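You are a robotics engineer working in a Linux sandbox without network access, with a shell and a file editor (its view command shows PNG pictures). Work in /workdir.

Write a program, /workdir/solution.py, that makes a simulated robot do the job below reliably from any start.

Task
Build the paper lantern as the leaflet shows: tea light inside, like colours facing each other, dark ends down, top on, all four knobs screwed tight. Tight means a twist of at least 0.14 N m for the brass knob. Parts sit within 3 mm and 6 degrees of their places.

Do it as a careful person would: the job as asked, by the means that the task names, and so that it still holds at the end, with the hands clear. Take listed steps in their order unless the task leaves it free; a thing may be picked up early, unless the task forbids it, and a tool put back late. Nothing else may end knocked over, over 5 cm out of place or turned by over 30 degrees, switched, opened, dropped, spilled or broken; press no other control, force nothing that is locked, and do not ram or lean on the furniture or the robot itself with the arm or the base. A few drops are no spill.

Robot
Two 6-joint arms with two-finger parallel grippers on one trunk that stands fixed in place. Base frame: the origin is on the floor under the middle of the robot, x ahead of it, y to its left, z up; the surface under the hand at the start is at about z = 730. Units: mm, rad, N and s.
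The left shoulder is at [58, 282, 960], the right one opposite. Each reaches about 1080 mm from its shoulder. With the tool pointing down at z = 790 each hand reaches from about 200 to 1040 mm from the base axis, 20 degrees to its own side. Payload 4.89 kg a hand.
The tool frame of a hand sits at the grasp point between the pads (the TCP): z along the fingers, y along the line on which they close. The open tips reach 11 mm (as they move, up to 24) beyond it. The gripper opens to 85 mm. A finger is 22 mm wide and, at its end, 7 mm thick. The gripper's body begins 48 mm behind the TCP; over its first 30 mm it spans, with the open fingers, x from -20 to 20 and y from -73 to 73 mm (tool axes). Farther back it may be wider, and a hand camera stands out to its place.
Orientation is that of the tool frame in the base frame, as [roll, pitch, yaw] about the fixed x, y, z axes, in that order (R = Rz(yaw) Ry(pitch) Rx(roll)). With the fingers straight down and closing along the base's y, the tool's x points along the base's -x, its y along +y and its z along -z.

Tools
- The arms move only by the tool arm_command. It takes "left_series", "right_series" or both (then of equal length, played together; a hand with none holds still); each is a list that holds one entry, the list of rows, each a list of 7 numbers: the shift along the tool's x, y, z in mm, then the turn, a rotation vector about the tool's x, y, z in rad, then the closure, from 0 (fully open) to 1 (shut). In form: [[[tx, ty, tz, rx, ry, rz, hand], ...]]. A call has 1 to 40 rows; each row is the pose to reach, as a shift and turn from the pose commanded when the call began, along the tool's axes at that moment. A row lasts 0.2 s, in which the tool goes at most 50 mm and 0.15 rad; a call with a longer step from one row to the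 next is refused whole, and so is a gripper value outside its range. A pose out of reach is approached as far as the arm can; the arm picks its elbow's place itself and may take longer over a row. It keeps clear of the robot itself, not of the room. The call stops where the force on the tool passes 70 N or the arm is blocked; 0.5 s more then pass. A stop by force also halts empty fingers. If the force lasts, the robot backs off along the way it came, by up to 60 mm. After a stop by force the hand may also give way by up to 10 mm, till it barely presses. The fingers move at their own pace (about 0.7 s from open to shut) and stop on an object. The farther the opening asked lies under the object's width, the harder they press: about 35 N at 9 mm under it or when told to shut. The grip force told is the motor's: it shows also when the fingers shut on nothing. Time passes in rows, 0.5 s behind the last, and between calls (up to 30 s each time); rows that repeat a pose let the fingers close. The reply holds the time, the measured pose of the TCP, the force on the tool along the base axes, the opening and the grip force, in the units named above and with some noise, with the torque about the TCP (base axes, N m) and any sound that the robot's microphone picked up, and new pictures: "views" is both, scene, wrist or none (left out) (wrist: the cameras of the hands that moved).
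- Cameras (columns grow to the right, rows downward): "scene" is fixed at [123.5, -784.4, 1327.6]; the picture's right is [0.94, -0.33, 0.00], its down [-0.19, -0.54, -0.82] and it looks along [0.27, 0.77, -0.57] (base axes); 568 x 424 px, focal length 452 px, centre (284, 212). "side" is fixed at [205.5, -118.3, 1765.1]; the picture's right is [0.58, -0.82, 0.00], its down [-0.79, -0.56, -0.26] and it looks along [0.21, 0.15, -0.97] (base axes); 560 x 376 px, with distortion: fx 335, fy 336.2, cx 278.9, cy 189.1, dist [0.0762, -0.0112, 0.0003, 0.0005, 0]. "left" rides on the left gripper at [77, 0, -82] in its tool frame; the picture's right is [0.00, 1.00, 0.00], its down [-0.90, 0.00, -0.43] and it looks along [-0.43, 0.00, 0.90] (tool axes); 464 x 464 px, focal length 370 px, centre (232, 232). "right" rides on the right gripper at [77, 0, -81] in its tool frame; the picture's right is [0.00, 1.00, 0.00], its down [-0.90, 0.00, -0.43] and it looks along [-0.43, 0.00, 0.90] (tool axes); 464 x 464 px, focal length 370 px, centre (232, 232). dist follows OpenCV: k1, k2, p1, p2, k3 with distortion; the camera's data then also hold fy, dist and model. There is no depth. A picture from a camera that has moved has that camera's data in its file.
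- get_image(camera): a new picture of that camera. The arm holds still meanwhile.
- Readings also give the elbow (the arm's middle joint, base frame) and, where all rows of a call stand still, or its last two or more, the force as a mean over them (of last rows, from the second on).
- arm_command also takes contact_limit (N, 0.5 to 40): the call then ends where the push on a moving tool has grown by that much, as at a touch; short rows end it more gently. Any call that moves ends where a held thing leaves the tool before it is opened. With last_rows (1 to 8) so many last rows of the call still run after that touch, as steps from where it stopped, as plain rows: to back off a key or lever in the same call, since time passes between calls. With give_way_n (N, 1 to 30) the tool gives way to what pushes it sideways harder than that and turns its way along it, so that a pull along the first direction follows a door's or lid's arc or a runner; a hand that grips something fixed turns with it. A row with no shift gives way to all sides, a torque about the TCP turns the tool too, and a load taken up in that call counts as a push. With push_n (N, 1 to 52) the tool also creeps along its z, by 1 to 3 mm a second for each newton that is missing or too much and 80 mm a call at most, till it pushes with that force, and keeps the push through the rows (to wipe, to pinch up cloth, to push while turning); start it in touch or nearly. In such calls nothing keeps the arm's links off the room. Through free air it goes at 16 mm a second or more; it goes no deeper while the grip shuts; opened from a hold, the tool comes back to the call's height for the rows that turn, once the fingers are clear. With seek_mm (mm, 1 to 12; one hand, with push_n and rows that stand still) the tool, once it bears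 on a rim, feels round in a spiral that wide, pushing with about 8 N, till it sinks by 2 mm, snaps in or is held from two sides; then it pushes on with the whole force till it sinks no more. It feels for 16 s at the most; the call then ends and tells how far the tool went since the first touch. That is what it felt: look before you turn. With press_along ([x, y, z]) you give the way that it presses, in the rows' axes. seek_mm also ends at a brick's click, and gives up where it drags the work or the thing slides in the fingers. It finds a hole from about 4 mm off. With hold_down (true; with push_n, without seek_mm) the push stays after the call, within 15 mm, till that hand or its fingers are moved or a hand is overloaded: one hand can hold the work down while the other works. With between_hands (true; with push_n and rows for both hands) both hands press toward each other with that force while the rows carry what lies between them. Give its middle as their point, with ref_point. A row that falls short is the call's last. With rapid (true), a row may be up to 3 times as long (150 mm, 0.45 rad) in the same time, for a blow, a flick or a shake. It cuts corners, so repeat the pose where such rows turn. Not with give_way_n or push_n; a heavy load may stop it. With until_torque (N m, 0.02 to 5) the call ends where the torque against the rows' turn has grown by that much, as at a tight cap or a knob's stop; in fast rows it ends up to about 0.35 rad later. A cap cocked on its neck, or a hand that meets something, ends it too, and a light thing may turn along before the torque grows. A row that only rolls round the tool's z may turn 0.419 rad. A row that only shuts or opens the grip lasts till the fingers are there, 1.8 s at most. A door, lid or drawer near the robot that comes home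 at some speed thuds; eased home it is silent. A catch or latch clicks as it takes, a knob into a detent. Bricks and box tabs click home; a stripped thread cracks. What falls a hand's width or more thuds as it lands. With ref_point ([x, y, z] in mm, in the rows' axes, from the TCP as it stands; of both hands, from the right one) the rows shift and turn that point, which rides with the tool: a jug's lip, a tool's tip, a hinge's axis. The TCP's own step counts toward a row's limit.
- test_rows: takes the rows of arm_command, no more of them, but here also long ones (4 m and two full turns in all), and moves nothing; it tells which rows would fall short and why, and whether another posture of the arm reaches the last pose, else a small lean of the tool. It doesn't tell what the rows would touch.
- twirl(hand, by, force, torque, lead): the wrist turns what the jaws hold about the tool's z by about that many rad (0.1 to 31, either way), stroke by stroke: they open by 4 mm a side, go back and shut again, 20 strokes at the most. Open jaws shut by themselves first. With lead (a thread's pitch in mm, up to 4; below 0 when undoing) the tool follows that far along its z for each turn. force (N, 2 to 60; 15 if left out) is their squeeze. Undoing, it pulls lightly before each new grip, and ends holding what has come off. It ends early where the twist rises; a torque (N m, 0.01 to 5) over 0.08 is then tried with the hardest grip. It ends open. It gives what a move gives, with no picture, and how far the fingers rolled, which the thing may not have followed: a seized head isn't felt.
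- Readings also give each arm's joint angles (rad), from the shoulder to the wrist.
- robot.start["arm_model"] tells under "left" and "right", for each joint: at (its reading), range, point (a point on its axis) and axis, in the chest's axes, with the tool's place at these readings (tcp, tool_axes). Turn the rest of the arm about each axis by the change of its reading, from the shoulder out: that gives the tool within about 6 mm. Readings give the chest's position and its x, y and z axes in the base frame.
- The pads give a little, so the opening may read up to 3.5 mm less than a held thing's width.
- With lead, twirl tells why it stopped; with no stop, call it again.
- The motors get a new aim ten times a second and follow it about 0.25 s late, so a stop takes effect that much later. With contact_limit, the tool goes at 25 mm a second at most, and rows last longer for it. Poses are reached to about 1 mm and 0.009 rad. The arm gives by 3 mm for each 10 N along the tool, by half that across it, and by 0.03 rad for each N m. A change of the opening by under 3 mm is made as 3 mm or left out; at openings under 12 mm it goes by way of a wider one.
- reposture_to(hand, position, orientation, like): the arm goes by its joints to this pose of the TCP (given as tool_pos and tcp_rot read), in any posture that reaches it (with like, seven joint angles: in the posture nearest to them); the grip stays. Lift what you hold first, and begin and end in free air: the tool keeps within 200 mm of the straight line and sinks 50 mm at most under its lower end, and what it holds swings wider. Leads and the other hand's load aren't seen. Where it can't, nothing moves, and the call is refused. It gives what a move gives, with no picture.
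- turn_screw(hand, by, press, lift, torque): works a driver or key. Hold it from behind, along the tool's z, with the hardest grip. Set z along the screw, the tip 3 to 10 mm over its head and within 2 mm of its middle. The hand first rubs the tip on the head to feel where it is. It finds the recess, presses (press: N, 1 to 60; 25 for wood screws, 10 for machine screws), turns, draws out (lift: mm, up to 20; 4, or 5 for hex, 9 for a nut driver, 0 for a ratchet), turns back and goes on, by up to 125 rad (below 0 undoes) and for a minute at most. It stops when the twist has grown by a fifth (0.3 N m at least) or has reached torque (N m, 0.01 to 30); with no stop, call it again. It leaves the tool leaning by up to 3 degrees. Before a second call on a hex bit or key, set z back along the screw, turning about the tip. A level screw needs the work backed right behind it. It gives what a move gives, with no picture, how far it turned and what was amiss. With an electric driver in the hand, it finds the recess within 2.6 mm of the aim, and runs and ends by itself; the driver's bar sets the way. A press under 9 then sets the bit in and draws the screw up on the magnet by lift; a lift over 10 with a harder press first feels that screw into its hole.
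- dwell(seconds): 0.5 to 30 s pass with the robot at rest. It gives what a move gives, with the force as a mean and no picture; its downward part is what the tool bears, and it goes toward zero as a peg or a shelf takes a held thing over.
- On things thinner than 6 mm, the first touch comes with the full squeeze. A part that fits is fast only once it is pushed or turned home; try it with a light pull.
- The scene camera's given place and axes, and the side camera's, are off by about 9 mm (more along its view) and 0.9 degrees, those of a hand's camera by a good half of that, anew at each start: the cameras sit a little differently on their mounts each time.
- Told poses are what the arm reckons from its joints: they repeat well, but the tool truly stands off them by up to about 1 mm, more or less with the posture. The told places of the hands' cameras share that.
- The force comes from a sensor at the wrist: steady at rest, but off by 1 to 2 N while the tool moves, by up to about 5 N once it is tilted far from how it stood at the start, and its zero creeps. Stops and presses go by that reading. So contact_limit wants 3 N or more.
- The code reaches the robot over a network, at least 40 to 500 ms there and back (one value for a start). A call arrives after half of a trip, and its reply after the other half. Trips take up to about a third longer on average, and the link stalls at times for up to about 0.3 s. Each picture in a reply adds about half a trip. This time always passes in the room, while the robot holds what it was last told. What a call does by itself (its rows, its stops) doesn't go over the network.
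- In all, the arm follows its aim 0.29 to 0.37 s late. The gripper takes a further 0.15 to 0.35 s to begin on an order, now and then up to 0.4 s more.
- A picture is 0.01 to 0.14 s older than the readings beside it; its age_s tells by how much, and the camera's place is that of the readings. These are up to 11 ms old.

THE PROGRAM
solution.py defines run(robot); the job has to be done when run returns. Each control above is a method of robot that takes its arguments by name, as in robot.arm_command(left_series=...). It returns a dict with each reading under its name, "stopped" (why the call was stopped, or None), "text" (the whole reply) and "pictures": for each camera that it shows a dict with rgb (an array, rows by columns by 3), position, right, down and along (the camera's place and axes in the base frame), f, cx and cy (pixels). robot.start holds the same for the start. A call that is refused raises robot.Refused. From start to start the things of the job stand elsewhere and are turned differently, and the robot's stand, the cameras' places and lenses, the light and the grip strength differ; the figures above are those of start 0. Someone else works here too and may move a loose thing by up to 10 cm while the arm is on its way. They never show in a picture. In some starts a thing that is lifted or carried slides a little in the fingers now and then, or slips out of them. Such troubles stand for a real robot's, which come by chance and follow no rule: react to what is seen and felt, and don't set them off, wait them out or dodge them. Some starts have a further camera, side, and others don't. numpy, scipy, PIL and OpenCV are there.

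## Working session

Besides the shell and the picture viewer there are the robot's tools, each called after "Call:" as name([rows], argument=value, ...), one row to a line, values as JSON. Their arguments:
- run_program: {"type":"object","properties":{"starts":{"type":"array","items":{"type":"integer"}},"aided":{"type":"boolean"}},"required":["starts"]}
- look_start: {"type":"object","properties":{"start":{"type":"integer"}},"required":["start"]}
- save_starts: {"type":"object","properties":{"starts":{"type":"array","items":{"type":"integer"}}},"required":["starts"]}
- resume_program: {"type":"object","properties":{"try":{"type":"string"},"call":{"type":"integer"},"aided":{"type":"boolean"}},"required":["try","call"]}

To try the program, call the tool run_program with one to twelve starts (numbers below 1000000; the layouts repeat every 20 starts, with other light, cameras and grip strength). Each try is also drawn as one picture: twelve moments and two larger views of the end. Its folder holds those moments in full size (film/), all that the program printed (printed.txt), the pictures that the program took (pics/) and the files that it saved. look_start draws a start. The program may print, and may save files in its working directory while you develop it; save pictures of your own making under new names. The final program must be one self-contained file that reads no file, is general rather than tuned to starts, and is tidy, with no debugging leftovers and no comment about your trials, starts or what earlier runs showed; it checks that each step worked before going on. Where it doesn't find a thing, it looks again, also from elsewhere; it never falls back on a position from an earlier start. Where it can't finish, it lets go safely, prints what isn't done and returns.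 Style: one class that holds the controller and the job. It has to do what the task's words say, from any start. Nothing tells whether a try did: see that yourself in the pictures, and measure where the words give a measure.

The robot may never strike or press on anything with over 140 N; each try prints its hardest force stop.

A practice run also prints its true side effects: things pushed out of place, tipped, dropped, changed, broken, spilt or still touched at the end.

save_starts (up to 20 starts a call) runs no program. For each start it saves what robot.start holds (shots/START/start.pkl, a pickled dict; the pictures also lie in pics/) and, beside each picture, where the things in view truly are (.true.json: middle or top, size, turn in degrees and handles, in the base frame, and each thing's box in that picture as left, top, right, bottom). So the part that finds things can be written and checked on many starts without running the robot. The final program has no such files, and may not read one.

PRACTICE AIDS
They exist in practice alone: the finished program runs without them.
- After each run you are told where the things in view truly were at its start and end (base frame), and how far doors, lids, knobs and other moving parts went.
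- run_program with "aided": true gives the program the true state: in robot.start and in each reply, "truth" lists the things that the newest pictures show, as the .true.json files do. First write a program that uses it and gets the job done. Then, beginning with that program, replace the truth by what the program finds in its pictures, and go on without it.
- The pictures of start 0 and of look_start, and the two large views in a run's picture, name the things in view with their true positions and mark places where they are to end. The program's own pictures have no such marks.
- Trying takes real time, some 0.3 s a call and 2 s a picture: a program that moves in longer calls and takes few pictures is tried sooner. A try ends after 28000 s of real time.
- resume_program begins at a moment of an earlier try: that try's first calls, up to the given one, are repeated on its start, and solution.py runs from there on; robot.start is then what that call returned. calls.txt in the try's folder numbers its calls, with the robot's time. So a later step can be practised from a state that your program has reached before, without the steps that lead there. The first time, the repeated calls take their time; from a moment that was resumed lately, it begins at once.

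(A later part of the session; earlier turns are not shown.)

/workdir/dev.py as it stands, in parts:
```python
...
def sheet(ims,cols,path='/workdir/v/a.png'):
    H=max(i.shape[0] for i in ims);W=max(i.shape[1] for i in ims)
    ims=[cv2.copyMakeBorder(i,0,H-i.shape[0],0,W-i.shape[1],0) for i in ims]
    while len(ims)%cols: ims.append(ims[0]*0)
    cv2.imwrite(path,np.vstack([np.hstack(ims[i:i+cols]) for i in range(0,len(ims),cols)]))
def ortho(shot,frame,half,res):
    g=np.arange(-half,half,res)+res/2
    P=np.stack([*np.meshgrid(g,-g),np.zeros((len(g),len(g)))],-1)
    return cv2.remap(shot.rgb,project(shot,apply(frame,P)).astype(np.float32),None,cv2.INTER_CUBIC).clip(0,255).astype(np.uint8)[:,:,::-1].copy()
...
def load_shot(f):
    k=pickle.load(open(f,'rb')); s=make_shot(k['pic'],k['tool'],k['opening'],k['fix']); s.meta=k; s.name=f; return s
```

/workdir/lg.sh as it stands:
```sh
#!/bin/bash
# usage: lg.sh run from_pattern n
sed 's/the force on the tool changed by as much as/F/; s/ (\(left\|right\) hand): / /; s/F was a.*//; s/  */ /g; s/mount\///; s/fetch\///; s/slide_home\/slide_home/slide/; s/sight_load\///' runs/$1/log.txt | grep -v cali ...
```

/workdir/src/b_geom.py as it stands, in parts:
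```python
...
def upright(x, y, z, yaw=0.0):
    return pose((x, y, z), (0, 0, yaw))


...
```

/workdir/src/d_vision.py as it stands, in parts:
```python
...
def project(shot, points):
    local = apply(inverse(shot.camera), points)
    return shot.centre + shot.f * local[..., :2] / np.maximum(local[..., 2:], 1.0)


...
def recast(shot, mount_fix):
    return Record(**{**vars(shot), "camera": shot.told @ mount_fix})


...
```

Call:
run_program(starts=[22,23,27,28,29,30,31,32,33,34,35,36], aided=true)

```text
start 22: the program ran to its end; ended at 927 s after 411 calls; force stops 0; side effects: none; picture: runs/017_start22/film.png
truly, at the start (base frame, mm): lantern base middle [428.0, -4.0, 802.0], turned -105.0 degrees; battery tea light middle [437.0, -230.0, 756.0], turned -90.0 degrees; grooved post middle [502.0, -155.0, 793.0], turned -90.0 degrees; grooved post middle [502.0, -205.0, 793.0], turned -90.0 degrees; grooved post middle [502.0, -255.0, 793.0], turned -90.0 degrees; grooved post middle [502.0, -305.0, 793.0], turned -90.0 degrees; orange paper panel middle [376.0, 270.0, 790.0], turned -98.0 degrees; pink paper panel middle [420.0, 264.0, 790.0], turned -98.0 degrees; orange paper panel middle [465.0, 257.0, 790.0], turned -98.0 degrees; pink paper panel middle [509.0, 251.0, 790.0], turned -98.0 degrees; lantern top middle [617.0, 79.0, 753.0], turned -96.0 degrees; brass knob middle [375.0, -155.0, 749.0], turned -90.0 degrees; brass knob middle [304.0, -273.0, 741.0], turned 97.0 degrees; brass knob middle [576.0, -240.0, 741.0], turned 60.0 degrees; brass knob middle [357.0, -383.0, 741.0], turned -13.0 degrees; post holder middle [440.0, -230.0, 749.0], turned -90.0 degrees
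truly, at the end (base frame, mm): lantern base middle [428.0, -4.0, 802.0], turned -105.0 degrees; battery tea light middle [428.0, -3.0, 765.0], turned -105.0 degrees; grooved post middle [489.0, 32.0, 802.0], turned 168.0 degrees; grooved post middle [368.0, -39.0, 802.0], turned -105.0 degrees; grooved post middle [392.0, 58.0, 802.0], turned -15.0 degrees; grooved post middle [502.0, -305.0, 793.0], turned -90.0 degrees; orange paper panel middle [381.0, 10.0, 804.0], turned 76.0 degrees; pink paper panel middle [416.0, -52.0, 804.0], turned 166.0 degrees; orange paper panel middle [478.0, -16.0, 804.0], turned 76.0 degrees; pink paper panel middle [442.0, 45.0, 804.0], turned 165.0 degrees; lantern top middle [429.0, -5.0, 880.0], turned 75.0 degrees; brass knob middle [489.0, 32.0, 876.0], turned -174.0 degrees; brass knob middle [304.0, -273.0, 741.0], turned 97.0 degrees; brass knob middle [577.0, -240.0, 741.0], turned 61.0 degrees; brass knob middle [357.0, -383.0, 741.0], turned -13.0 degrees; panel holder middle [443.0, 260.0, 748.0], turned -98.0 degrees
the post slipped out of the fingers; trying again
the knob doesn't come tight; trying again
the knob doesn't go in; trying again
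the knob doesn't go in; giving up
Not done: knob, knob, knob, knob

start 23: the program ran to its end; ended at 1660 s after 499 calls; force stops 0; side effects: none; picture: runs/017_start23/film.png
truly, at the start (base frame, mm): lantern base middle [469.0, -65.0, 802.0], turned -101.0 degrees; battery tea light middle [487.0, -330.0, 756.0], turned -90.0 degrees; grooved post middle [552.0, -255.0, 793.0], turned -90.0 degrees; grooved post middle [552.0, -305.0, 793.0], turned -90.0 degrees; grooved post middle [552.0, -355.0, 793.0], turned -90.0 degrees; grooved post middle [552.0, -405.0, 793.0], turned -90.0 degrees; orange paper panel middle [420.0, 165.0, 790.0], turned -106.0 degrees; pink paper panel middle [464.0, 152.0, 790.0], turned -106.0 degrees; orange paper panel middle [507.0, 140.0, 790.0], turned -106.0 degrees; pink paper panel middle [550.0, 127.0, 790.0], turned -106.0 degrees; lantern top middle [665.0, -29.0, 753.0], turned -88.0 degrees; brass knob middle [425.0, -255.0, 749.0], turned -90.0 degrees; brass knob middle [638.0, -359.0, 741.0], turned 1.0 degrees; brass knob middle [352.0, -455.0, 741.0], turned -54.0 degrees; brass knob middle [419.0, -513.0, 741.0], turned 166.0 degrees; panel holder middle [485.0, 146.0, 748.0], turned -106.0 degrees
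truly, at the end (base frame, mm): lantern base middle [468.0, -65.0, 802.0], turned -101.0 degrees; battery tea light middle [467.0, -65.0, 765.0], turned -101.0 degrees; grooved post middle [507.0, -123.0, 802.0], turned -12.0 degrees; grooved post middle [409.0, -104.0, 802.0], turned -101.0 degrees; pink paper panel middle [457.0, -113.0, 804.0], turned 169.0 degrees; orange paper panel middle [517.0, -73.0, 804.0], turned 79.0 degrees; pink paper panel middle [477.0, -15.0, 804.0], turned 169.0 degrees; lantern top middle [467.0, -65.0, 880.0], turned -102.0 degrees; brass knob middle [527.0, -26.0, 876.0], turned -101.0 degrees; brass knob middle [484.0, -374.0, 748.0], turned 81.0 degrees; brass knob middle [507.0, -124.0, 876.0], turned -95.0 degrees; brass knob middle [429.0, -6.0, 876.0], turned 119.0 degrees; post holder middle [490.0, -330.0, 749.0], turned -90.0 degrees; orange t-shirt middle [701.0, 503.0, 766.0], its own corners (two of the hem, then the upper outer ends) [[705.0, 424.0, 735.0], [697.0, 496.0, 735.0], [799.0, 552.0, 735.0], [624.0, 448.0, 735.0]], the middle of its top edge [724.0, 587.0, 739.0], 21% lying open; shirt basket middle [710.0, 500.0, 772.0], turned 0.0 degrees
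the knob slipped out of the fingers; trying again
the knob slipped out of the fingers; trying again
the knob slipped out of the fingers; trying again
the knob doesn't go in; giving up
Not done: knob

start 27: the program ran to its end; ended at 535 s after 285 calls; force stops 0; side effects: none; picture: runs/017_start27/film.png
truly, at the start (base frame, mm): lantern base middle [519.0, 1.0, 802.0], turned -60.0 degrees; battery tea light middle [537.0, -230.0, 756.0], turned -90.0 degrees; grooved post middle [602.0, -155.0, 793.0], turned -90.0 degrees; grooved post middle [602.0, -205.0, 793.0], turned -90.0 degrees; grooved post middle [602.0, -255.0, 793.0], turned -90.0 degrees; grooved post middle [602.0, -305.0, 793.0], turned -90.0 degrees; orange paper panel middle [467.0, 216.0, 790.0], turned -72.0 degrees; pink paper panel middle [510.0, 230.0, 790.0], turned -72.0 degrees; orange paper panel middle [553.0, 244.0, 790.0], turned -72.0 degrees; pink paper panel middle [596.0, 258.0, 790.0], turned -72.0 degrees; lantern top middle [700.0, 50.0, 753.0], turned -90.0 degrees; brass knob middle [475.0, -155.0, 749.0], turned -90.0 degrees; brass knob middle [445.0, -381.0, 741.0], turned -163.0 degrees; brass knob middle [389.0, -253.0, 741.0], turned 96.0 degrees; brass knob middle [770.0, -211.0, 741.0], turned 29.0 degrees; panel holder middle [531.0, 237.0, 748.0], turned -72.0 degrees
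truly, at the end (base frame, mm): lantern base middle [519.0, 1.0, 802.0], turned -60.0 degrees; grooved post middle [537.0, 69.0, 802.0], turned -57.0 degrees; grooved post middle [588.0, -17.0, 802.0], turned -61.0 degrees; grooved post middle [450.0, 20.0, 802.0], turned -60.0 degrees; grooved post middle [501.0, -68.0, 802.0], turned -151.0 degrees; orange paper panel middle [513.0, 2.0, 786.0], turned 68.0 degrees; pink paper panel middle [564.0, 26.0, 804.0], turned -60.0 degrees; orange paper panel middle [495.0, 238.0, 767.0], turned -71.0 degrees; pink paper panel middle [594.0, 258.0, 790.0], turned -72.0 degrees; lantern top middle [700.0, 50.0, 753.0], turned -90.0 degrees; brass knob middle [475.0, -155.0, 749.0], turned -90.0 degrees; brass knob middle [445.0, -381.0, 741.0], turned -163.0 degrees; brass knob middle [389.0, -253.0, 741.0], turned 96.0 degrees; brass knob middle [770.0, -211.0, 741.0], turned 29.0 degrees; panel holder middle [530.0, 236.0, 748.0], turned -72.0 degrees; post holder middle [540.0, -230.0, 749.0], turned -90.0 degrees
the panel jams above its seat; trying again
the panel slipped out of the fingers; trying again
the panel jams above its seat; giving up
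Not done: panel, panel, panel, top, knob, knob, knob, knob

start 28: the program ran to its end; ended at 970 s after 374 calls; force stops 0; side effects: none; picture: runs/017_start28/film.png
truly, at the start (base frame, mm): lantern base middle [433.0, 32.0, 802.0], turned -99.0 degrees; battery tea light middle [437.0, -230.0, 756.0], turned -90.0 degrees; grooved post middle [502.0, -155.0, 793.0], turned -90.0 degrees; grooved post middle [502.0, -205.0, 793.0], turned -90.0 degrees; grooved post middle [502.0, -255.0, 793.0], turned -90.0 degrees; grooved post middle [502.0, -305.0, 793.0], turned -90.0 degrees; orange paper panel middle [366.0, 256.0, 790.0], turned -99.0 degrees; pink paper panel middle [410.0, 249.0, 790.0], turned -99.0 degrees; orange paper panel middle [455.0, 242.0, 790.0], turned -99.0 degrees; pink paper panel middle [499.0, 235.0, 790.0], turned -99.0 degrees; lantern top middle [600.0, 50.0, 753.0], turned -90.0 degrees; brass knob middle [375.0, -155.0, 749.0], turned -90.0 degrees; brass knob middle [582.0, -260.0, 741.0], turned -118.0 degrees; brass knob middle [298.0, -242.0, 741.0], turned -119.0 degrees; brass knob middle [280.0, -344.0, 741.0], turned 98.0 degrees; post holder middle [440.0, -230.0, 749.0], turned -90.0 degrees
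truly, at the end (base frame, mm): lantern base middle [434.0, 33.0, 802.0], turned -99.0 degrees; battery tea light middle [433.0, 33.0, 765.0], turned -99.0 degrees; grooved post middle [492.0, 75.0, 802.0], turned 171.0 degrees; grooved post middle [476.0, -25.0, 802.0], turned 171.0 degrees; grooved post middle [393.0, 91.0, 802.0], turned 171.0 degrees; grooved post middle [376.0, -8.0, 802.0], turned -100.0 degrees; orange paper panel middle [385.0, 40.0, 804.0], turned 80.0 degrees; pink paper panel middle [427.0, -17.0, 804.0], turned 170.0 degrees; orange paper panel middle [484.0, 23.0, 804.0], turned 81.0 degrees; pink paper panel middle [443.0, 83.0, 804.0], turned 171.0 degrees; lantern top middle [435.0, 33.0, 880.0], turned 81.0 degrees; brass knob middle [491.0, 74.0, 876.0], turned -127.0 degrees; brass knob middle [467.0, -283.0, 748.0], turned 23.0 degrees; brass knob middle [438.0, -230.0, 769.0], turned 89.0 degrees; brass knob middle [440.0, -230.0, 749.0], turned 99.0 degrees; orange t-shirt middle [651.0, 603.0, 766.0], its own corners (two of the hem, then the upper outer ends) [[655.0, 524.0, 735.0], [647.0, 596.0, 735.0], [749.0, 652.0, 735.0], [574.0, 548.0, 735.0]], the middle of its top edge [674.0, 687.0, 739.0], 21% lying open
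the knob slipped out of the fingers; trying again
the knob slipped out of the fingers; trying again
it isn't clear how the knob lies; giving up
Not done: knob, knob, knob

start 29: the program ran to its end; ended at 1433 s after 339 calls; force stops 0; side effects: none; picture: runs/017_start29/film.png
truly, at the start (base frame, mm): lantern base middle [422.0, 15.0, 802.0], turned -101.0 degrees; battery tea light middle [437.0, -230.0, 756.0], turned -90.0 degrees; grooved post middle [502.0, -155.0, 793.0], turned -90.0 degrees; grooved post middle [502.0, -205.0, 793.0], turned -90.0 degrees; grooved post middle [502.0, -255.0, 793.0], turned -90.0 degrees; grooved post middle [502.0, -305.0, 793.0], turned -90.0 degrees; orange paper panel middle [373.0, 228.0, 790.0], turned -81.0 degrees; pink paper panel middle [418.0, 235.0, 790.0], turned -81.0 degrees; orange paper panel middle [462.0, 242.0, 790.0], turned -81.0 degrees; pink paper panel middle [507.0, 249.0, 790.0], turned -81.0 degrees; lantern top middle [589.0, 68.0, 753.0], turned -90.0 degrees; brass knob middle [375.0, -155.0, 749.0], turned -90.0 degrees; brass knob middle [586.0, -224.0, 741.0], turned -22.0 degrees; brass knob middle [534.0, -314.0, 749.0], turned -90.0 degrees; brass knob middle [287.0, -215.0, 741.0], turned -20.0 degrees; panel holder middle [440.0, 238.0, 748.0], turned -81.0 degrees
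truly, at the end (base frame, mm): lantern base middle [422.0, 15.0, 802.0], turned -101.0 degrees; battery tea light middle [421.0, 15.0, 765.0], turned -101.0 degrees; grooved post middle [481.0, 54.0, 802.0], turned 169.0 degrees; grooved post middle [461.0, -43.0, 802.0], turned 167.0 degrees; grooved post middle [383.0, 74.0, 802.0], turned 169.0 degrees; grooved post middle [363.0, -24.0, 802.0], turned -101.0 degrees; orange paper panel middle [471.0, 6.0, 804.0], turned -101.0 degrees; pink paper panel middle [432.0, 64.0, 804.0], turned -11.0 degrees; orange paper panel middle [373.0, 25.0, 804.0], turned -101.0 degrees; pink paper panel middle [412.0, -33.0, 804.0], turned -11.0 degrees; lantern top middle [422.0, 16.0, 880.0], turned -101.0 degrees; brass knob middle [481.0, 54.0, 876.0], turned -160.0 degrees; brass knob middle [383.0, 74.0, 876.0], turned -63.0 degrees; brass knob middle [363.0, -24.0, 876.0], turned -138.0 degrees; brass knob middle [461.0, -44.0, 876.0], turned -62.0 degrees; orange t-shirt middle [651.0, 603.0, 766.0], its own corners (two of the hem, then the upper outer ends) [[655.0, 524.0, 735.0], [647.0, 596.0, 735.0], [749.0, 652.0, 735.0], [574.0, 548.0, 735.0]], the middle of its top edge [674.0, 687.0, 739.0], 21% lying open
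The lantern is built.

start 30: the program ran to its end; ended at 1471 s after 350 calls; force stops 0; side effects: none; picture: runs/017_start30/film.png
truly, at the start (base frame, mm): lantern base middle [482.0, -7.0, 802.0], turned -91.0 degrees; battery tea light middle [487.0, -280.0, 756.0], turned -90.0 degrees; grooved post middle [552.0, -205.0, 793.0], turned -90.0 degrees; grooved post middle [552.0, -255.0, 793.0], turned -90.0 degrees; grooved post middle [552.0, -305.0, 793.0], turned -90.0 degrees; grooved post middle [552.0, -355.0, 793.0], turned -90.0 degrees; orange paper panel middle [419.0, 205.0, 790.0], turned -106.0 degrees; pink paper panel middle [462.0, 192.0, 790.0], turned -106.0 degrees; orange paper panel middle [506.0, 180.0, 790.0], turned -106.0 degrees; pink paper panel middle [549.0, 167.0, 790.0], turned -106.0 degrees; lantern top middle [642.0, 10.0, 753.0], turned -92.0 degrees; brass knob middle [425.0, -205.0, 749.0], turned -90.0 degrees; brass knob middle [403.0, -432.0, 741.0], turned -106.0 degrees; brass knob middle [348.0, -295.0, 741.0], turned -121.0 degrees; brass knob middle [703.0, -252.0, 741.0], turned -177.0 degrees; post holder middle [490.0, -280.0, 749.0], turned -90.0 degrees
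truly, at the end (base frame, mm): lantern base middle [482.0, -7.0, 802.0], turned -92.0 degrees; battery tea light middle [499.0, -342.0, 756.0], turned -94.0 degrees; grooved post middle [534.0, 42.0, 802.0], turned 178.0 degrees; grooved post middle [531.0, -59.0, 802.0], turned -2.0 degrees; grooved post middle [433.0, 45.0, 802.0], turned -2.0 degrees; grooved post middle [430.0, -56.0, 802.0], turned -91.0 degrees; orange paper panel middle [432.0, -7.0, 804.0], turned 88.0 degrees; pink paper panel middle [481.0, -57.0, 804.0], turned 178.0 degrees; orange paper panel middle [532.0, -9.0, 804.0], turned 88.0 degrees; pink paper panel middle [484.0, 43.0, 804.0], turned 178.0 degrees; lantern top middle [482.0, -7.0, 880.0], turned 88.0 degrees; brass knob middle [533.0, 41.0, 876.0], turned -96.0 degrees; brass knob middle [430.0, -56.0, 876.0], turned -144.0 degrees; brass knob middle [530.0, -59.0, 876.0], turned -157.0 degrees; brass knob middle [433.0, 44.0, 876.0], turned 150.0 degrees; post holder middle [490.0, -280.0, 749.0], turned -90.0 degrees
the fingers didn't close on the tea light; trying again
The lantern is built.

start 31: the program ran to its end; ended at 1486 s after 366 calls; force stops 1, the hardest at 70 N; side effects: none; picture: runs/017_start31/film.png
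truly, at the start (base frame, mm): lantern base middle [366.0, 78.0, 802.0], turned -93.0 degrees; battery tea light middle [387.0, -180.0, 756.0], turned -90.0 degrees; grooved post middle [452.0, -105.0, 793.0], turned -90.0 degrees; grooved post middle [452.0, -155.0, 793.0], turned -90.0 degrees; grooved post middle [452.0, -205.0, 793.0], turned -90.0 degrees; grooved post middle [452.0, -255.0, 793.0], turned -90.0 degrees; orange paper panel middle [322.0, 274.0, 790.0], turned -88.0 degrees; pink paper panel middle [367.0, 276.0, 790.0], turned -88.0 degrees; orange paper panel middle [412.0, 278.0, 790.0], turned -88.0 degrees; pink paper panel middle [457.0, 280.0, 790.0], turned -88.0 degrees; lantern top middle [543.0, 106.0, 753.0], turned -84.0 degrees; brass knob middle [325.0, -105.0, 749.0], turned -90.0 degrees; brass knob middle [540.0, -254.0, 741.0], turned -55.0 degrees; brass knob middle [533.0, -182.0, 741.0], turned 153.0 degrees; brass knob middle [265.0, -236.0, 741.0], turned 34.0 degrees; lantern leaflet middle [767.0, 75.0, 863.0], turned -81.0 degrees
truly, at the end (base frame, mm): lantern base middle [365.0, 78.0, 802.0], turned -94.0 degrees; battery tea light middle [364.0, 78.0, 765.0], turned -94.0 degrees; grooved post middle [411.0, 25.0, 802.0], turned -93.0 degrees; grooved post middle [418.0, 124.0, 802.0], turned -6.0 degrees; grooved post middle [319.0, 132.0, 802.0], turned -5.0 degrees; grooved post middle [312.0, 32.0, 802.0], turned -93.0 degrees; orange paper panel middle [414.0, 75.0, 804.0], turned -94.0 degrees; pink paper panel middle [369.0, 128.0, 804.0], turned -4.0 degrees; orange paper panel middle [315.0, 82.0, 804.0], turned -94.0 degrees; pink paper panel middle [361.0, 28.0, 804.0], turned -4.0 degrees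; lantern top middle [364.0, 78.0, 880.0], turned -94.0 degrees; brass knob middle [418.0, 124.0, 876.0], turned -93.0 degrees; brass knob middle [311.0, 32.0, 876.0], turned -92.0 degrees; brass knob middle [411.0, 25.0, 876.0], turned 116.0 degrees; brass knob middle [318.0, 131.0, 876.0], turned 2.0 degrees; panel holder middle [389.0, 277.0, 748.0], turned -87.0 degrees
The lantern is built.

start 32: the program ran to its end; ended at 481 s after 259 calls; force stops 0; side effects: none; picture: runs/017_start32/film.png
truly, at the start (base frame, mm): lantern base middle [529.0, -9.0, 802.0], turned -99.0 degrees; battery tea light middle [537.0, -230.0, 756.0], turned -90.0 degrees; grooved post middle [602.0, -155.0, 793.0], turned -90.0 degrees; grooved post middle [602.0, -205.0, 793.0], turned -90.0 degrees; grooved post middle [602.0, -255.0, 793.0], turned -90.0 degrees; grooved post middle [602.0, -305.0, 793.0], turned -90.0 degrees; orange paper panel middle [479.0, 273.0, 790.0], turned -105.0 degrees; pink paper panel middle [523.0, 262.0, 790.0], turned -105.0 degrees; orange paper panel middle [566.0, 250.0, 790.0], turned -105.0 degrees; pink paper panel middle [610.0, 238.0, 790.0], turned -105.0 degrees; lantern top middle [714.0, 61.0, 753.0], turned -96.0 degrees; brass knob middle [475.0, -155.0, 749.0], turned -90.0 degrees; brass knob middle [696.0, -242.0, 741.0], turned 176.0 degrees; brass knob middle [391.0, -304.0, 741.0], turned -65.0 degrees; brass knob middle [392.0, -236.0, 741.0], turned 20.0 degrees; post holder middle [540.0, -230.0, 749.0], turned -90.0 degrees
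truly, at the end (base frame, mm): lantern base middle [529.0, -9.0, 802.0], turned -99.0 degrees; battery tea light middle [530.0, -9.0, 765.0], turned -113.0 degrees; grooved post middle [586.0, 32.0, 802.0], turned 170.0 degrees; grooved post middle [570.0, -67.0, 802.0], turned 171.0 degrees; grooved post middle [488.0, 49.0, 802.0], turned 171.0 degrees; grooved post middle [472.0, -50.0, 802.0], turned -99.0 degrees; orange paper panel middle [577.0, -18.0, 804.0], turned 80.0 degrees; pink paper panel middle [524.0, 261.0, 790.0], turned -105.0 degrees; orange paper panel middle [557.0, 93.0, 745.0], turned -169.0 degrees; pink paper panel middle [538.0, 41.0, 810.0], turned 170.0 degrees; lantern top middle [714.0, 61.0, 753.0], turned -96.0 degrees; brass knob middle [475.0, -155.0, 749.0], turned -90.0 degrees; brass knob middle [696.0, -242.0, 741.0], turned 176.0 degrees; brass knob middle [391.0, -304.0, 741.0], turned -65.0 degrees; brass knob middle [392.0, -236.0, 741.0], turned 20.0 degrees; panel holder middle [546.0, 255.0, 748.0], turned -105.0 degrees
the tea light slipped out of the fingers; trying again
the panel slipped out of the fingers; trying again
the fingers didn't close on the panel; trying again
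the fingers didn't close on the panel; trying again
the fingers didn't close on the panel; giving up
Not done: panel, panel, top, knob, knob, knob, knob

start 33: the program ran to its end; ended at 1411 s after 360 calls; force stops 0; side effects: none; picture: runs/017_start33/film.png
truly, at the start (base frame, mm): lantern base middle [573.0, 49.0, 802.0], turned -97.0 degrees; battery tea light middle [587.0, -180.0, 756.0], turned -90.0 degrees; grooved post middle [652.0, -105.0, 793.0], turned -90.0 degrees; grooved post middle [652.0, -155.0, 793.0], turned -90.0 degrees; grooved post middle [652.0, -205.0, 793.0], turned -90.0 degrees; grooved post middle [652.0, -255.0, 793.0], turned -90.0 degrees; orange paper panel middle [527.0, 300.0, 790.0], turned -94.0 degrees; pink paper panel middle [572.0, 297.0, 790.0], turned -94.0 degrees; orange paper panel middle [616.0, 294.0, 790.0], turned -94.0 degrees; pink paper panel middle [661.0, 291.0, 790.0], turned -94.0 degrees; lantern top middle [756.0, 102.0, 753.0], turned -92.0 degrees; brass knob middle [525.0, -105.0, 749.0], turned -90.0 degrees; brass knob middle [442.0, -265.0, 741.0], turned 167.0 degrees; brass knob middle [456.0, -180.0, 741.0], turned -62.0 degrees; brass knob middle [562.0, -243.0, 749.0], turned -172.0 degrees; panel holder middle [594.0, 296.0, 748.0], turned -94.0 degrees
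truly, at the end (base frame, mm): lantern base middle [574.0, 49.0, 802.0], turned -98.0 degrees; battery tea light middle [573.0, 48.0, 765.0], turned -98.0 degrees; grooved post middle [630.0, 91.0, 802.0], turned 172.0 degrees; grooved post middle [617.0, -8.0, 802.0], turned 172.0 degrees; grooved post middle [532.0, 105.0, 802.0], turned 172.0 degrees; grooved post middle [518.0, 6.0, 802.0], turned -100.0 degrees; orange paper panel middle [525.0, 55.0, 804.0], turned 83.0 degrees; pink paper panel middle [582.0, 98.0, 804.0], turned 172.0 degrees; orange paper panel middle [623.0, 41.0, 804.0], turned 82.0 degrees; pink paper panel middle [568.0, -1.0, 804.0], turned 172.0 degrees; lantern top middle [575.0, 48.0, 880.0], turned 82.0 degrees; brass knob middle [630.0, 91.0, 876.0], turned -124.0 degrees; brass knob middle [518.0, 6.0, 876.0], turned 129.0 degrees; brass knob middle [617.0, -8.0, 876.0], turned -99.0 degrees; brass knob middle [531.0, 105.0, 876.0], turned 153.0 degrees; panel holder middle [595.0, 296.0, 748.0], turned -94.0 degrees
The lantern is built.

start 34: the program ran to its end; ended at 1858 s after 548 calls; force stops 0; side effects: none; picture: runs/017_start34/film.png
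truly, at the start (base frame, mm): lantern base middle [477.0, 81.0, 802.0], turned -70.0 degrees; battery tea light middle [480.0, -175.0, 756.0], turned -93.0 degrees; grooved post middle [549.0, -103.0, 793.0], turned -93.0 degrees; grooved post middle [547.0, -153.0, 793.0], turned -93.0 degrees; grooved post middle [544.0, -203.0, 793.0], turned -93.0 degrees; grooved post middle [541.0, -253.0, 793.0], turned -93.0 degrees; orange paper panel middle [422.0, 323.0, 790.0], turned -94.0 degrees; pink paper panel middle [467.0, 319.0, 790.0], turned -94.0 degrees; orange paper panel middle [512.0, 316.0, 790.0], turned -94.0 degrees; pink paper panel middle [557.0, 313.0, 790.0], turned -94.0 degrees; lantern top middle [670.0, 104.0, 753.0], turned -75.0 degrees; brass knob middle [422.0, -96.0, 749.0], turned -93.0 degrees; brass knob middle [653.0, -182.0, 741.0], turned -158.0 degrees; brass knob middle [622.0, -267.0, 741.0], turned 53.0 degrees; brass knob middle [422.0, -321.0, 741.0], turned -106.0 degrees; panel holder middle [490.0, 318.0, 748.0], turned -94.0 degrees
truly, at the end (base frame, mm): lantern base middle [477.0, 81.0, 802.0], turned -71.0 degrees; battery tea light middle [436.0, -212.0, 756.0], turned -86.0 degrees; grooved post middle [508.0, 144.0, 802.0], turned -159.0 degrees; grooved post middle [541.0, 51.0, 802.0], turned -160.0 degrees; grooved post middle [414.0, 111.0, 802.0], turned -161.0 degrees; grooved post middle [447.0, 17.0, 802.0], turned -73.0 degrees; orange paper panel middle [431.0, 63.0, 804.0], turned 109.0 degrees; pink paper panel middle [462.0, 127.0, 804.0], turned -160.0 degrees; orange paper panel middle [524.0, 97.0, 804.0], turned 109.0 degrees; pink paper panel middle [495.0, 34.0, 804.0], turned -160.0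 degrees; lantern top middle [477.0, 80.0, 880.0], turned -71.0 degrees; brass knob middle [507.0, 144.0, 876.0], turned -133.0 degrees; brass knob middle [541.0, 50.0, 876.0], turned -165.0 degrees; brass knob middle [413.0, 111.0, 876.0], turned 46.0 degrees; brass knob middle [446.0, 17.0, 876.0], turned -116.0 degrees; panel holder middle [489.0, 318.0, 748.0], turned -94.0 degrees
the fingers didn't close on the tea light; trying again
the panel doesn't go in; trying again
The lantern is built.

start 35: the program ran to its end; ended at 681 s after 338 calls; force stops 0; side effects: none; picture: runs/017_start35/film.png
truly, at the start (base frame, mm): lantern base middle [414.0, 61.0, 802.0], turned -96.0 degrees; battery tea light middle [437.0, -180.0, 756.0], turned -90.0 degrees; grooved post middle [502.0, -105.0, 793.0], turned -90.0 degrees; grooved post middle [502.0, -155.0, 793.0], turned -90.0 degrees; grooved post middle [502.0, -205.0, 793.0], turned -90.0 degrees; grooved post middle [502.0, -255.0, 793.0], turned -90.0 degrees; orange paper panel middle [375.0, 308.0, 790.0], turned -85.0 degrees; pink paper panel middle [420.0, 312.0, 790.0], turned -85.0 degrees; orange paper panel middle [464.0, 316.0, 790.0], turned -85.0 degrees; pink paper panel middle [509.0, 320.0, 790.0], turned -85.0 degrees; lantern top middle [590.0, 124.0, 753.0], turned -80.0 degrees; brass knob middle [375.0, -105.0, 749.0], turned -90.0 degrees; brass knob middle [281.0, -166.0, 741.0], turned 122.0 degrees; brass knob middle [379.0, -279.0, 749.0], turned -146.0 degrees; brass knob middle [278.0, -313.0, 741.0], turned 125.0 degrees; panel holder middle [442.0, 314.0, 748.0], turned -85.0 degrees
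truly, at the end (base frame, mm): lantern base middle [411.0, 63.0, 802.0], turned -94.0 degrees; battery tea light middle [411.0, 63.0, 765.0], turned -94.0 degrees; grooved post middle [465.0, 110.0, 807.0], turned -165.0 degrees; grooved post middle [458.0, 10.0, 802.0], turned 174.0 degrees; grooved post middle [365.0, 117.0, 802.0], turned 174.0 degrees; grooved post middle [358.0, 17.0, 802.0], turned -95.0 degrees; orange paper panel middle [416.0, 112.0, 804.0], turned -5.0 degrees; pink paper panel middle [463.0, 59.0, 804.0], turned -96.0 degrees; orange paper panel middle [408.0, 14.0, 804.0], turned -4.0 degrees; pink paper panel middle [362.0, 67.0, 804.0], turned -93.0 degrees; lantern top middle [411.0, 64.0, 883.0], turned -94.0 degrees; brass knob middle [375.0, -104.0, 749.0], turned -108.0 degrees; brass knob middle [281.0, -166.0, 741.0], turned 122.0 degrees; brass knob middle [379.0, -279.0, 749.0], turned -146.0 degrees; brass knob middle [278.0, -313.0, 741.0], turned 125.0 degrees; panel holder middle [444.0, 314.0, 748.0], turned -84.0 degrees
the post slipped out of the fingers; trying again
the panel jams above its seat; trying again
the top isn't seen on its seat
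the seat isn't in view; trying again
the seat isn't in view; trying again
the seat isn't in view; giving up
Not done: knob, knob, knob, knob

start 36: the program ran to its end; ended at 1407 s after 347 calls; force stops 0; side effects: none; picture: runs/017_start36/film.png
truly, at the start (base frame, mm): lantern base middle [362.0, 138.0, 802.0], turned -95.0 degrees; battery tea light middle [387.0, -130.0, 756.0], turned -90.0 degrees; grooved post middle [452.0, -55.0, 793.0], turned -90.0 degrees; grooved post middle [452.0, -105.0, 793.0], turned -90.0 degrees; grooved post middle [452.0, -155.0, 793.0], turned -90.0 degrees; grooved post middle [452.0, -205.0, 793.0], turned -90.0 degrees; orange paper panel middle [327.0, 328.0, 790.0], turned -73.0 degrees; pink paper panel middle [371.0, 341.0, 790.0], turned -73.0 degrees; orange paper panel middle [414.0, 354.0, 790.0], turned -73.0 degrees; pink paper panel middle [457.0, 367.0, 790.0], turned -73.0 degrees; lantern top middle [550.0, 150.0, 753.0], turned -90.0 degrees; brass knob middle [325.0, -55.0, 749.0], turned -90.0 degrees; brass knob middle [530.0, -176.0, 741.0], turned -74.0 degrees; brass knob middle [543.0, -116.0, 741.0], turned -145.0 degrees; brass knob middle [379.0, -301.0, 741.0], turned 58.0 degrees; panel holder middle [392.0, 348.0, 748.0], turned -73.0 degrees
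truly, at the end (base frame, mm): lantern base middle [361.0, 137.0, 802.0], turned -96.0 degrees; battery tea light middle [361.0, 137.0, 765.0], turned -95.0 degrees; grooved post middle [416.0, 182.0, 802.0], turned -5.0 degrees; grooved post middle [406.0, 83.0, 802.0], turned 175.0 degrees; grooved post middle [316.0, 191.0, 802.0], turned 173.0 degrees; grooved post middle [307.0, 92.0, 802.0], turned -95.0 degrees; orange paper panel middle [412.0, 133.0, 804.0], turned -95.0 degrees; pink paper panel middle [367.0, 186.0, 804.0], turned -5.0 degrees; orange paper panel middle [311.0, 141.0, 804.0], turned -95.0 degrees; pink paper panel middle [357.0, 88.0, 804.0], turned -5.0 degrees; lantern top middle [362.0, 136.0, 880.0], turned -95.0 degrees; brass knob middle [416.0, 182.0, 876.0], turned -97.0 degrees; brass knob middle [316.0, 191.0, 876.0], turned -110.0 degrees; brass knob middle [406.0, 82.0, 876.0], turned 173.0 degrees; brass knob middle [307.0, 92.0, 876.0], turned 19.0 degrees; panel holder middle [389.0, 346.0, 748.0], turned -73.0 degrees
The lantern is built.
```

```bash
cd /workdir; grep -h -E "DROP" runs/017_*/log.txt | sed 's/  */ /g' | cut -c1-330; for s in 30 34; do echo == $s; ./lg.sh 017_start$s "STEP tea" 12; done; echo; grep -h "70 N\|force on the tool pass" runs/017_start31/log.txt | head -3; grep -n "stop" runs/017_start31/log.txt | grep -v "changed by" | cut -c1-220
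```

```text
DROP post fetch/pick/pick tool [ 501.5 -205.6 882.9] rel [ 122.84 -175.82 154.23] base [427.09 -4.44] [([489.0, 32.0, 802.0], 0, 165.0), ([502.0, -205.0, 793.0], 0, -90.0), ([502.0, -255.0, 793.0], 0, -90.0), ([502.0, -305.0, 793.0], 0, -90.0)]
DROP knob mount/line_up/travel tool [ 531.1 -128.8 936.2] rel [ 74.52 -49.65 206.92] base [467.77 -65.5 ] [([527.0, -25.0, 876.0], 0, -102.0), ([433.0, -144.0, 740.0], 86, -25.0), ([352.0, -455.0, 741.0], 0, -54.0), ([419.0, -513.0, 741.0], 0, 166.0)]
DROP knob fetch/set_down/travel tool [ 477.1 -317.7 949. ] rel [ 60.05 -245.28 219.72] base [467.98 -65.34] [([527.0, -26.0, 876.0], 0, -101.0), ([476.0, -273.0, 748.0], 86, 159.0), ([429.0, -6.0, 876.0], 0, 119.0), ([507.0, -124.0, 876.0], 0, -95.0)]
DROP knob fetch/set_down/travel tool [ 490.2 -330.2 943.4] rel [ 75.41 -254.87 214.12] base [467.98 -65.34] [([527.0, -26.0, 876.0], 0, -101.0), ([484.0, -373.0, 748.0], 86, 98.0), ([507.0, -124.0, 876.0], 0, -95.0), ([429.0, -6.0, 876.0], 0, 119.0)]
DROP panel mount/slide_home/slide_home tool [494.2 41.1 895.3] rel [ -0.38 48.66 165.67] base [519.11 -0.71] [([512.0, 1.0, 786.0], 86, 74.0), ([564.0, 26.0, 804.0], 0, -60.0), ([551.0, 244.0, 790.0], 0, -72.0), ([594.0, 258.0, 790.0], 0, -72.0), ([530.0, 236.0, 748.0], 0, -72.0)]
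DROP knob mount/line_up/travel tool [ 330.7 -207.5 948.8] rel [ -65.02 -252.47 219.88] base [433.77 31.97] [([491.0, 74.0, 876.0], 0, -127.0), ([582.0, -260.0, 741.0], 0, -118.0), ([262.0, -164.0, 740.0], 86, 59.0), ([280.0, -344.0, 741.0], 0, 98.0)]
DROP knob mount/line_up/travel tool [ 582. -260.4 940.4] rel [ 191.42 -266.1 211.48] base [433.77 31.97] [([491.0, 74.0, 876.0], 0, -127.0), ([467.0, -283.0, 748.0], 90, 23.0), ([262.0, -164.0, 740.0], 86, 59.0), ([280.0, -344.0, 741.0], 0, 98.0)]
DROP tea light mount/lower tool [529.2 -8.2 796.8] rel [-0.14 -0.21 67.69] base [529.37 -8.01] [([530.0, -9.0, 765.0], 0, -113.0)]
DROP panel mount/line_up/travel tool [558.1 65.6 994.1] rel [ 16.7 77.02 264.61] base [529.49 -7.83] [([480.0, 273.0, 790.0], 0, -105.0), ([523.0, 262.0, 790.0], 0, -105.0), ([557.0, 92.0, 745.0], 78, -169.0), ([610.0, 238.0, 790.0], 0, -105.0), ([545.0, 256.0, 748.0], 0, -105.0)]
DROP post mount/slide_home/slide_home tool [459.1 5.7 884.5] rel [ 50.07 -49.99 155.8 ] base [414.79 60.86] [([470.0, 105.0, 802.0], 0, 174.0), ([459.0, 6.0, 802.0], 0, 174.0), ([502.0, -205.0, 793.0], 0, -90.0), ([502.0, -255.0, 793.0], 0, -90.0)]
== 30
STEP tea light None t 84.6
 shot 17 locate/look t=89.4 [ 520.9 -279.5 948.1] -0.00 0.45
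 shot 18 close_in t=93.7 [ 486.8 -280. 811.2] -0.00 0.00
 examine [0. 0.01 0.2 ] axis [0. 0. 1.] sup 0.50 [1.0, 0.0]
 pick [ 487.14 -279.71 735.93] axis [0. 0. 1.] tool [ 487.14 -279.71 765.93] -0.00 -0.00
TROUBLE the fingers didn't close on the tea light
STEP tea light None t 108.2
 shot 19 look t=111.8 [516. -6.9 989.5] 0.00 0.44
 seated [ 0.19 -0.09 2.26] sup 0.88 n 42
 shot 20 t=111.8 [516. -6.9 989.5] 0.00 0.44
 seated [ 0.17 -0.1 2.7 ] sup 0.90 n 43
STEP post None t 111.8
== 34
STEP tea light None t 79.5
 shot 17 locate/look t=83.7 [ 514.7 -175.4 949.4] 0.00 0.44
 shot 18 close_in t=87.6 [ 481.4 -174.9 811.9] 0.00 0.00
 examine [-0. 0. 0.2] axis [0. 0. 1.] sup 0.50 [1.0, 0.0]
 pick [ 480.9 -174.83 737.27] axis [0. 0. 1.] tool [ 480.9 -174.83 767.27] -0.00 -0.00
TROUBLE the fingers didn't close on the tea light
STEP tea light None t 100.3
 shot 19 look t=103.2 [510.5 80.9 989.8] -0.00 0.45
 seated [ 0.1 -0.25 2.8 ] sup 0.88 n 42
 shot 20 t=103.2 [510.5 80.9 989.8] -0.00 0.45
 seated [ 0.1 -0.29 2.68] sup 0.89 n 43
STEP post None t 103.2

    stop fetch/pick/pick/grip t=1035.5 [ 266.  -236.8  755. ] goal [ 266.05 -236.07  754.47] F [-0.5, -0.7, 0.5] w 20.5  3 (right hand): the force on the tool passed its limit at 70 N (t 
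185:    stop fetch/pick/pick/grip t=1035.5 [ 266.  -236.8  755. ] goal [ 266.05 -236.07  754.47] F [-0.5, -0.7, 0.5] w 20.5  3 (right hand): the force on the tool passed its limit at 70 N (t 
```

```bash
cd /workdir && for s in 27 35; do echo == $s; ./lg.sh 017_start$s "STEP panel" 48 | grep -v "^ shot\|examine\|picked"; done
```

```text
== 27
STEP panel orange t 293.6
 pick [509.89 228.77 737.88] axis [-0.01 -0. 1. ] tool [509.32 228.58 837.87] -1.25 -0.00
 load [-0. 0.04 0. ] [-4.6 -0. -4.19] sup 0.41 TRUE panel [-1.31 0.5 -0.04] tilt 0
 lantern True [-1.26 -1.12] -1.9 sup 0.75
 stop slide t=336.4 [561.8 24.5 851.3] goal [561.53 24.37 846.05] F [0.7, -0.3, 0.2] w 2.2 24 
 home 0.2
 seated [-0.06 0.36 0.92] sup 0.79 n 94
STEP panel pink t 340.2
 pick [466.67 214.5 737.92] axis [-0.01 -0. 1. ] tool [466.16 214.33 837.92] -1.25 -0.00
 load [-0. -1. 0.] [-8.07 0. -1.76] sup 0.41 TRUE panel [ -0.3 2.44 -24.27] tilt 3
 lantern True [-0.05 -0.1 ] 1.6 sup 0.78
 stop slide t=376.2 [494.9 42.5 876.4] goal [494.55 42.78 872.11] F [-0.4, -0.5, 0.6] w 2.2 19 
 stop slide t=377.6 [494.5 42.9 876.3] goal [494.55 42.78 872.11] F [-0.4, -0.2, 1.2] w 2.2 2 
 stop slide t=378.9 [494.5 42.5 876.3] goal [494.55 42.78 872.11] F [-0.5, -0.2, 0.9] w 2.2 2 
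 stop slide t=380.2 [494.5 42.5 876.3] goal [494.5 42.5 847.11] F [-0.8, 0.1, 0.6] w 2.2 3 
 stop slide t=382.0 [494.5 42.5 876.3] goal [494.5 42.5 847.11] F [-0.7, 0.0, 0.5] w 2.2 6 
TROUBLE the panel jams above its seat
STEP panel pink t 386.8
 load [ 0. -0.4 0. ] [-2.11 -0. 1.24] sup 0.42 TRUE panel [ -0.57 0.48 -24.5 ] tilt 1
 lantern True [ 0.52 -0.11] 3.4 sup 0.80
 stop enter_grooves/lower t=392.0 [499.1 45.4 978.6] goal [498.45 45.17 951.39] F [-0.1, -0.3, 0.4] w 2.2 4 
 stop enter_grooves/lower t=396.0 [497.4 45.4 977.1] goal [497.98 45.41 951.04] F [-0.4, -0.9, 0.4] w 2.2 4 
 stop enter_grooves/lower t=400.4 [497.9 45.4 978.5] goal [497.91 45.86 975.86] F [0.1, -0.7, 0.4] w 2.2 5 
 stop enter_grooves/lower t=401.8 [498. 45.4 978.5] goal [497.9 45.4 952.5] F [-0.1, -0.9, -0.1] w 2.2 4 
 stop enter_grooves/lower t=405.8 [498.3 44.9 978.4] goal [498.45 44.95 951.32] F [0.1, 0.3, 0.4] w 2.2 3 
 stop enter_grooves/lower t=410.3 [497.9 45.2 978.3] goal [498.31 44.97 976. ] F [0.1, 0.2, 0.6] w 2.2 6 
 stop enter_grooves/lower t=411.7 [498.1 45.2 978.3] goal [497.9 45.2 952.3] F [-0.3, 0.1, 0.3] w 2.2 4 
 stop enter_grooves/lower t=415.7 [498.4 45.9 978. ] goal [498. 45.75 951.27] F [0.3, 0.0, 0.7] w 2.2 3 
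 stop enter_grooves/lower t=420.1 [498.5 45.2 978.2] goal [497.89 45.58 976.08] F [0.3, -0.1, 1.3] w 2.2 5 
 stop enter_grooves/lower t=421.5 [498.7 45.2 978.2] goal [498.5 45.2 952.2] F [-0.2, -0.3, 0.5] w 2.2 4 
 stop enter_grooves/lower t=425.5 [499. 43.9 978. ] goal [498.55 44.41 951.29] F [-0.2, 0.4, 0.9] w 2.2 3 
 stop enter_grooves/lower t=429.5 [498.3 45.1 978. ] goal [498.46 44.8 951.24] F [0.1, 0.2, 1.2] w 2.2 3 
 load [-0. 0.1 0. ] [ 0.55 -0. 0.12] sup 0.35 TRUE panel [ -1.56 2.47 -24. ] tilt 3
 lantern True [-0.46 0.02] -1.0 sup 0.79
== 35
STEP panel orange t 299.2
 pick [420.69 310.22 738.1 ] axis [-0. -0. 1.] tool [420.31 310.18 838.1 ] -1.48 -0.00
 load [-0. 0.39 0. ] [-0.19 0. -3.68] sup 0.79 TRUE panel [-0.98 -0.59 -0.34] tilt 0
 lantern True [-0.04 -0.93] 0.5 sup 0.86
 stop slide t=346.2 [464.8 53.8 852.5] goal [464.98 53.61 847.06] F [-0.1, -0.8, 0.5] w 2.0 24 
 home 0.4
 seated [ 0.41 0.38 -0.23] sup 0.98 n 120
STEP panel pink t 350.2
 pick [376.32 306.02 738. ] axis [-0. -0. 1.] tool [375.96 305.98 838. ] -1.48 -0.00
 load [ 0. -1.59 0. ] [-3.8 0. 4.65] sup 0.76 TRUE panel [-1.29 -0.55 -0.44] tilt 0
 lantern True [-0.1 -0.23] 4.3 sup 0.71
 stop slide t=388.5 [421.7 108.6 904.4] goal [420.62 108.83 872.46] F [0.7, 0.4, -0.6] w 2.0 13 
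 stop slide t=389.8 [421.8 108.5 902. ] goal [420.62 108.83 872.46] F [0.0, -0.3, -0.4] w 2.0 3 
 stop slide t=391.3 [421.9 108.5 898.1] goal [420.62 108.83 872.46] F [3.3, 0.2, -1.1] w 2.0 4 
 stop slide t=393.0 [421.8 108.4 897.2] goal [421.9 108.5 847.46] F [1.1, 0.5, -0.2] w 2.0 5 
 stop slide t=396.1 [421.5 108.7 889.4] goal [421.8 108.4 847.46] F [3.0, 0.8, -1.5] w 2.0 12 
TROUBLE the panel jams above its seat
STEP panel pink t 400.5
 load [-0. 0.08 0. ] [ 1.89 -0. 1.94] sup 0.70 TRUE panel [-4.67 1.46 -1.25] tilt 3
 lantern True [-0.86 0.55] 10.2 sup 0.66
 stop slide t=418.2 [420.3 109.2 902. ] goal [419.3 109.98 872.46] F [1.0, -1.7, 0.2] w 2.0 14 
 stop slide t=423.6 [419. 110.8 864.8] goal [419.3 109.98 847.46] F [2.0, -0.6, 0.0] w 2.0 12 
 stop slide t=426.1 [419.4 110.6 861.5] goal [419. 110.8 847.46] F [1.7, 0.0, -0.1] w 2.0 9 
 home 9.0
 seated [-0.03 0.58 -1.37] sup 0.97 n 116
STEP panel orange t 430.1
 pick [511.02 318.46 737.94] axis [-0. -0. 1.] tool [510.77 318.44 837.94] -1.48 -0.00
 load [0. 0.78 0. ] [ 2.92 0. -1.12] sup 0.71 TRUE panel [-1.76 -0.42 -0.19] tilt 0
 lantern True [-1.09 2.02] 16.0 sup 0.60
```

```bash
cd /workdir && grep -h "load" runs/017_*/log.txt | grep TRUE | awk '{s=$0; sub(/.*TRUE/,"",s); gsub(/[\[\]]/," ",s); n=split(s,a," "); if (a[4]<-2.2 || a[6]>1) print FILENAME, s}' | head -5;  for r in runs/017_*; do echo -n "${r: -2}: "; grep "load" $r/log.txt | grep TRUE | sed 's/.*TRUE//; s/[][]/ /g' | awk '{ if ($4<-2.2 || $6>1) printf "%s(%.0f,%.0f,%.0f|%d) ", $1,$2,$3,$4,$6}'; echo; done
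```

```text
-  panel  -0.34 -0.5  -3.93  tilt 0
-  n top  -1.46 -0.94 -0.93  tilt 0
-  n top   0.12  0.78 -0.7   tilt 0
-   knob   0.86 -1.14 -7.77  tilt 1
-   post  -0.14 -0.17 -7.69  tilt 0
22: panel(-0,-0,-4|0) n(0,-1,-1|0) n(0,0,1|0) knob(1,-1,-8|1) 
23: post(-0,-0,-8|0) panel(-0,-0,-4|0) panel(-2,0,-6|1) n(0,1,0|0) knob(1,-0,-1|87) knob(2,0,-1|87) knob(2,1,-1|87) 
27: post(-1,-0,-13|0) panel(-0,2,-24|3) panel(-1,0,-24|1) panel(-2,2,-24|3) panel(0,1,-23|1) 
28: panel(1,0,-14|0) n(0,0,-0|0) 
29: n(0,-0,-0|0) 
30: n(0,1,-0|0) 
31: n(0,1,0|0) 
32: 
33: n(0,1,0|0) 
34: n(0,-1,-1|0) 
35: panel(-5,1,-1|3) n(0,-2,-0|0) 
36: n(0,0,1|0) 
```

```bash
cd /workdir && cat > t3.py <<'E'
from dev import *
ims=[]
for run in ('017_start36','017_start22','017_start33'):
    S=[load_shot(f) for f in sorted(glob.glob(f'runs/{run}/s00[0-9].pkl'))]
    fix=S[-1].meta['fix']
    for s in (S[0],S[7]):
        s=recast(s,fix)
        im=ortho(s,upright(400,200,S[-1].meta['table']),300,2.0)
        for x in range(100,701,100):
            cv2.line(im,((x-100)//2,0),((x-100)//2,8),(0,0,255),1)
        ims.append(im)
    print(run,S[-1].meta['lantern'][:3,3],[s.meta['tag'] for s in (S[0],S[7])])
sheet([ims[k] for k in (0,2,4,1,3,5)],3)
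E
python3 t3.py
```

```text
017_start36 [361.503 138.219 730.   ] ['calibrate/survey/look', 'read_rack/survey/look']
017_start22 [428.129  -5.129 730.   ] ['calibrate/survey/look', 'read_rack/survey/look']
017_start33 [574.019  47.848 730.   ] ['calibrate/survey/look', 'read_rack/survey/look']
```

View /workdir/v/a.png

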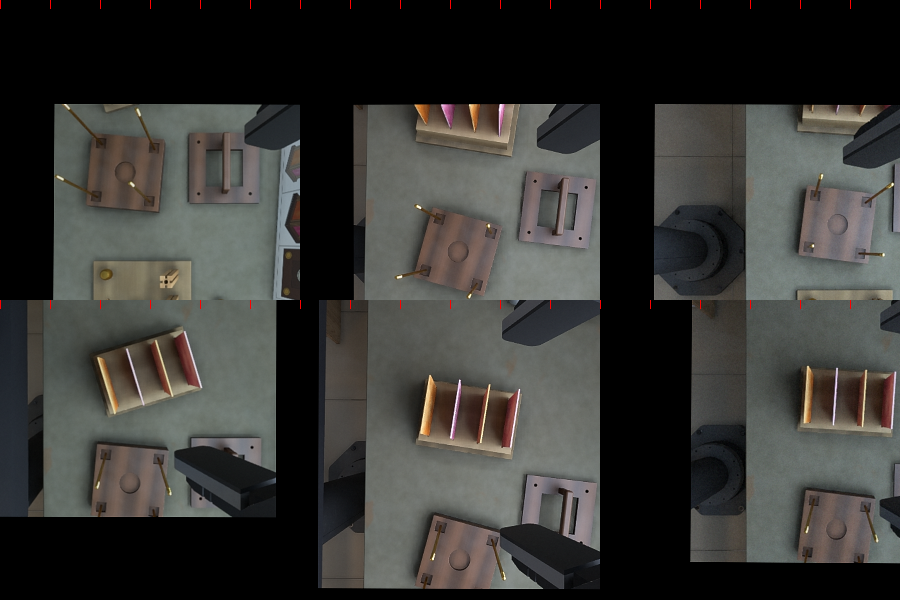

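```bash
cd /workdir && cat > t3.py <<'E'
from dev import *
ims=[]
run='017_start36'
S=[load_shot(f) for f in sorted(glob.glob(f'runs/{run}/s0[0-3][0-9].pkl'))]
fix={s.meta['hand']:s.meta['fix'] for s in S if s.meta['nbuilt']>=1 and not np.allclose(s.meta['fix'],np.eye(4))}
for s in S:
    s2=recast(s,fix[s.meta['hand']])
    p=project(s2,np.array([[150,s2.camera[1,3],730.]]))[0]
    if 5<p[0]<459 and 5<p[1]<459:
        print(s.name[-7:-4],s2.camera[:3,3],p)
        ims.append(s2)
out=[]
for s in ims[:8]:
    im=ortho(s,upright(170,150,730),100,1.0); out.append(im)
sheet(out,4)
E
python3 t3.py
```

```text
007 [ 361.67   353.486 1191.203] [233.189  60.82 ]
009 [ 365.429  145.555 1197.134] [229.005  60.546]
016 [ 385.606  -85.138 1196.462] [228.448  42.979]
037 [ 326.279  323.694 1092.998] [232.178  49.469]
```

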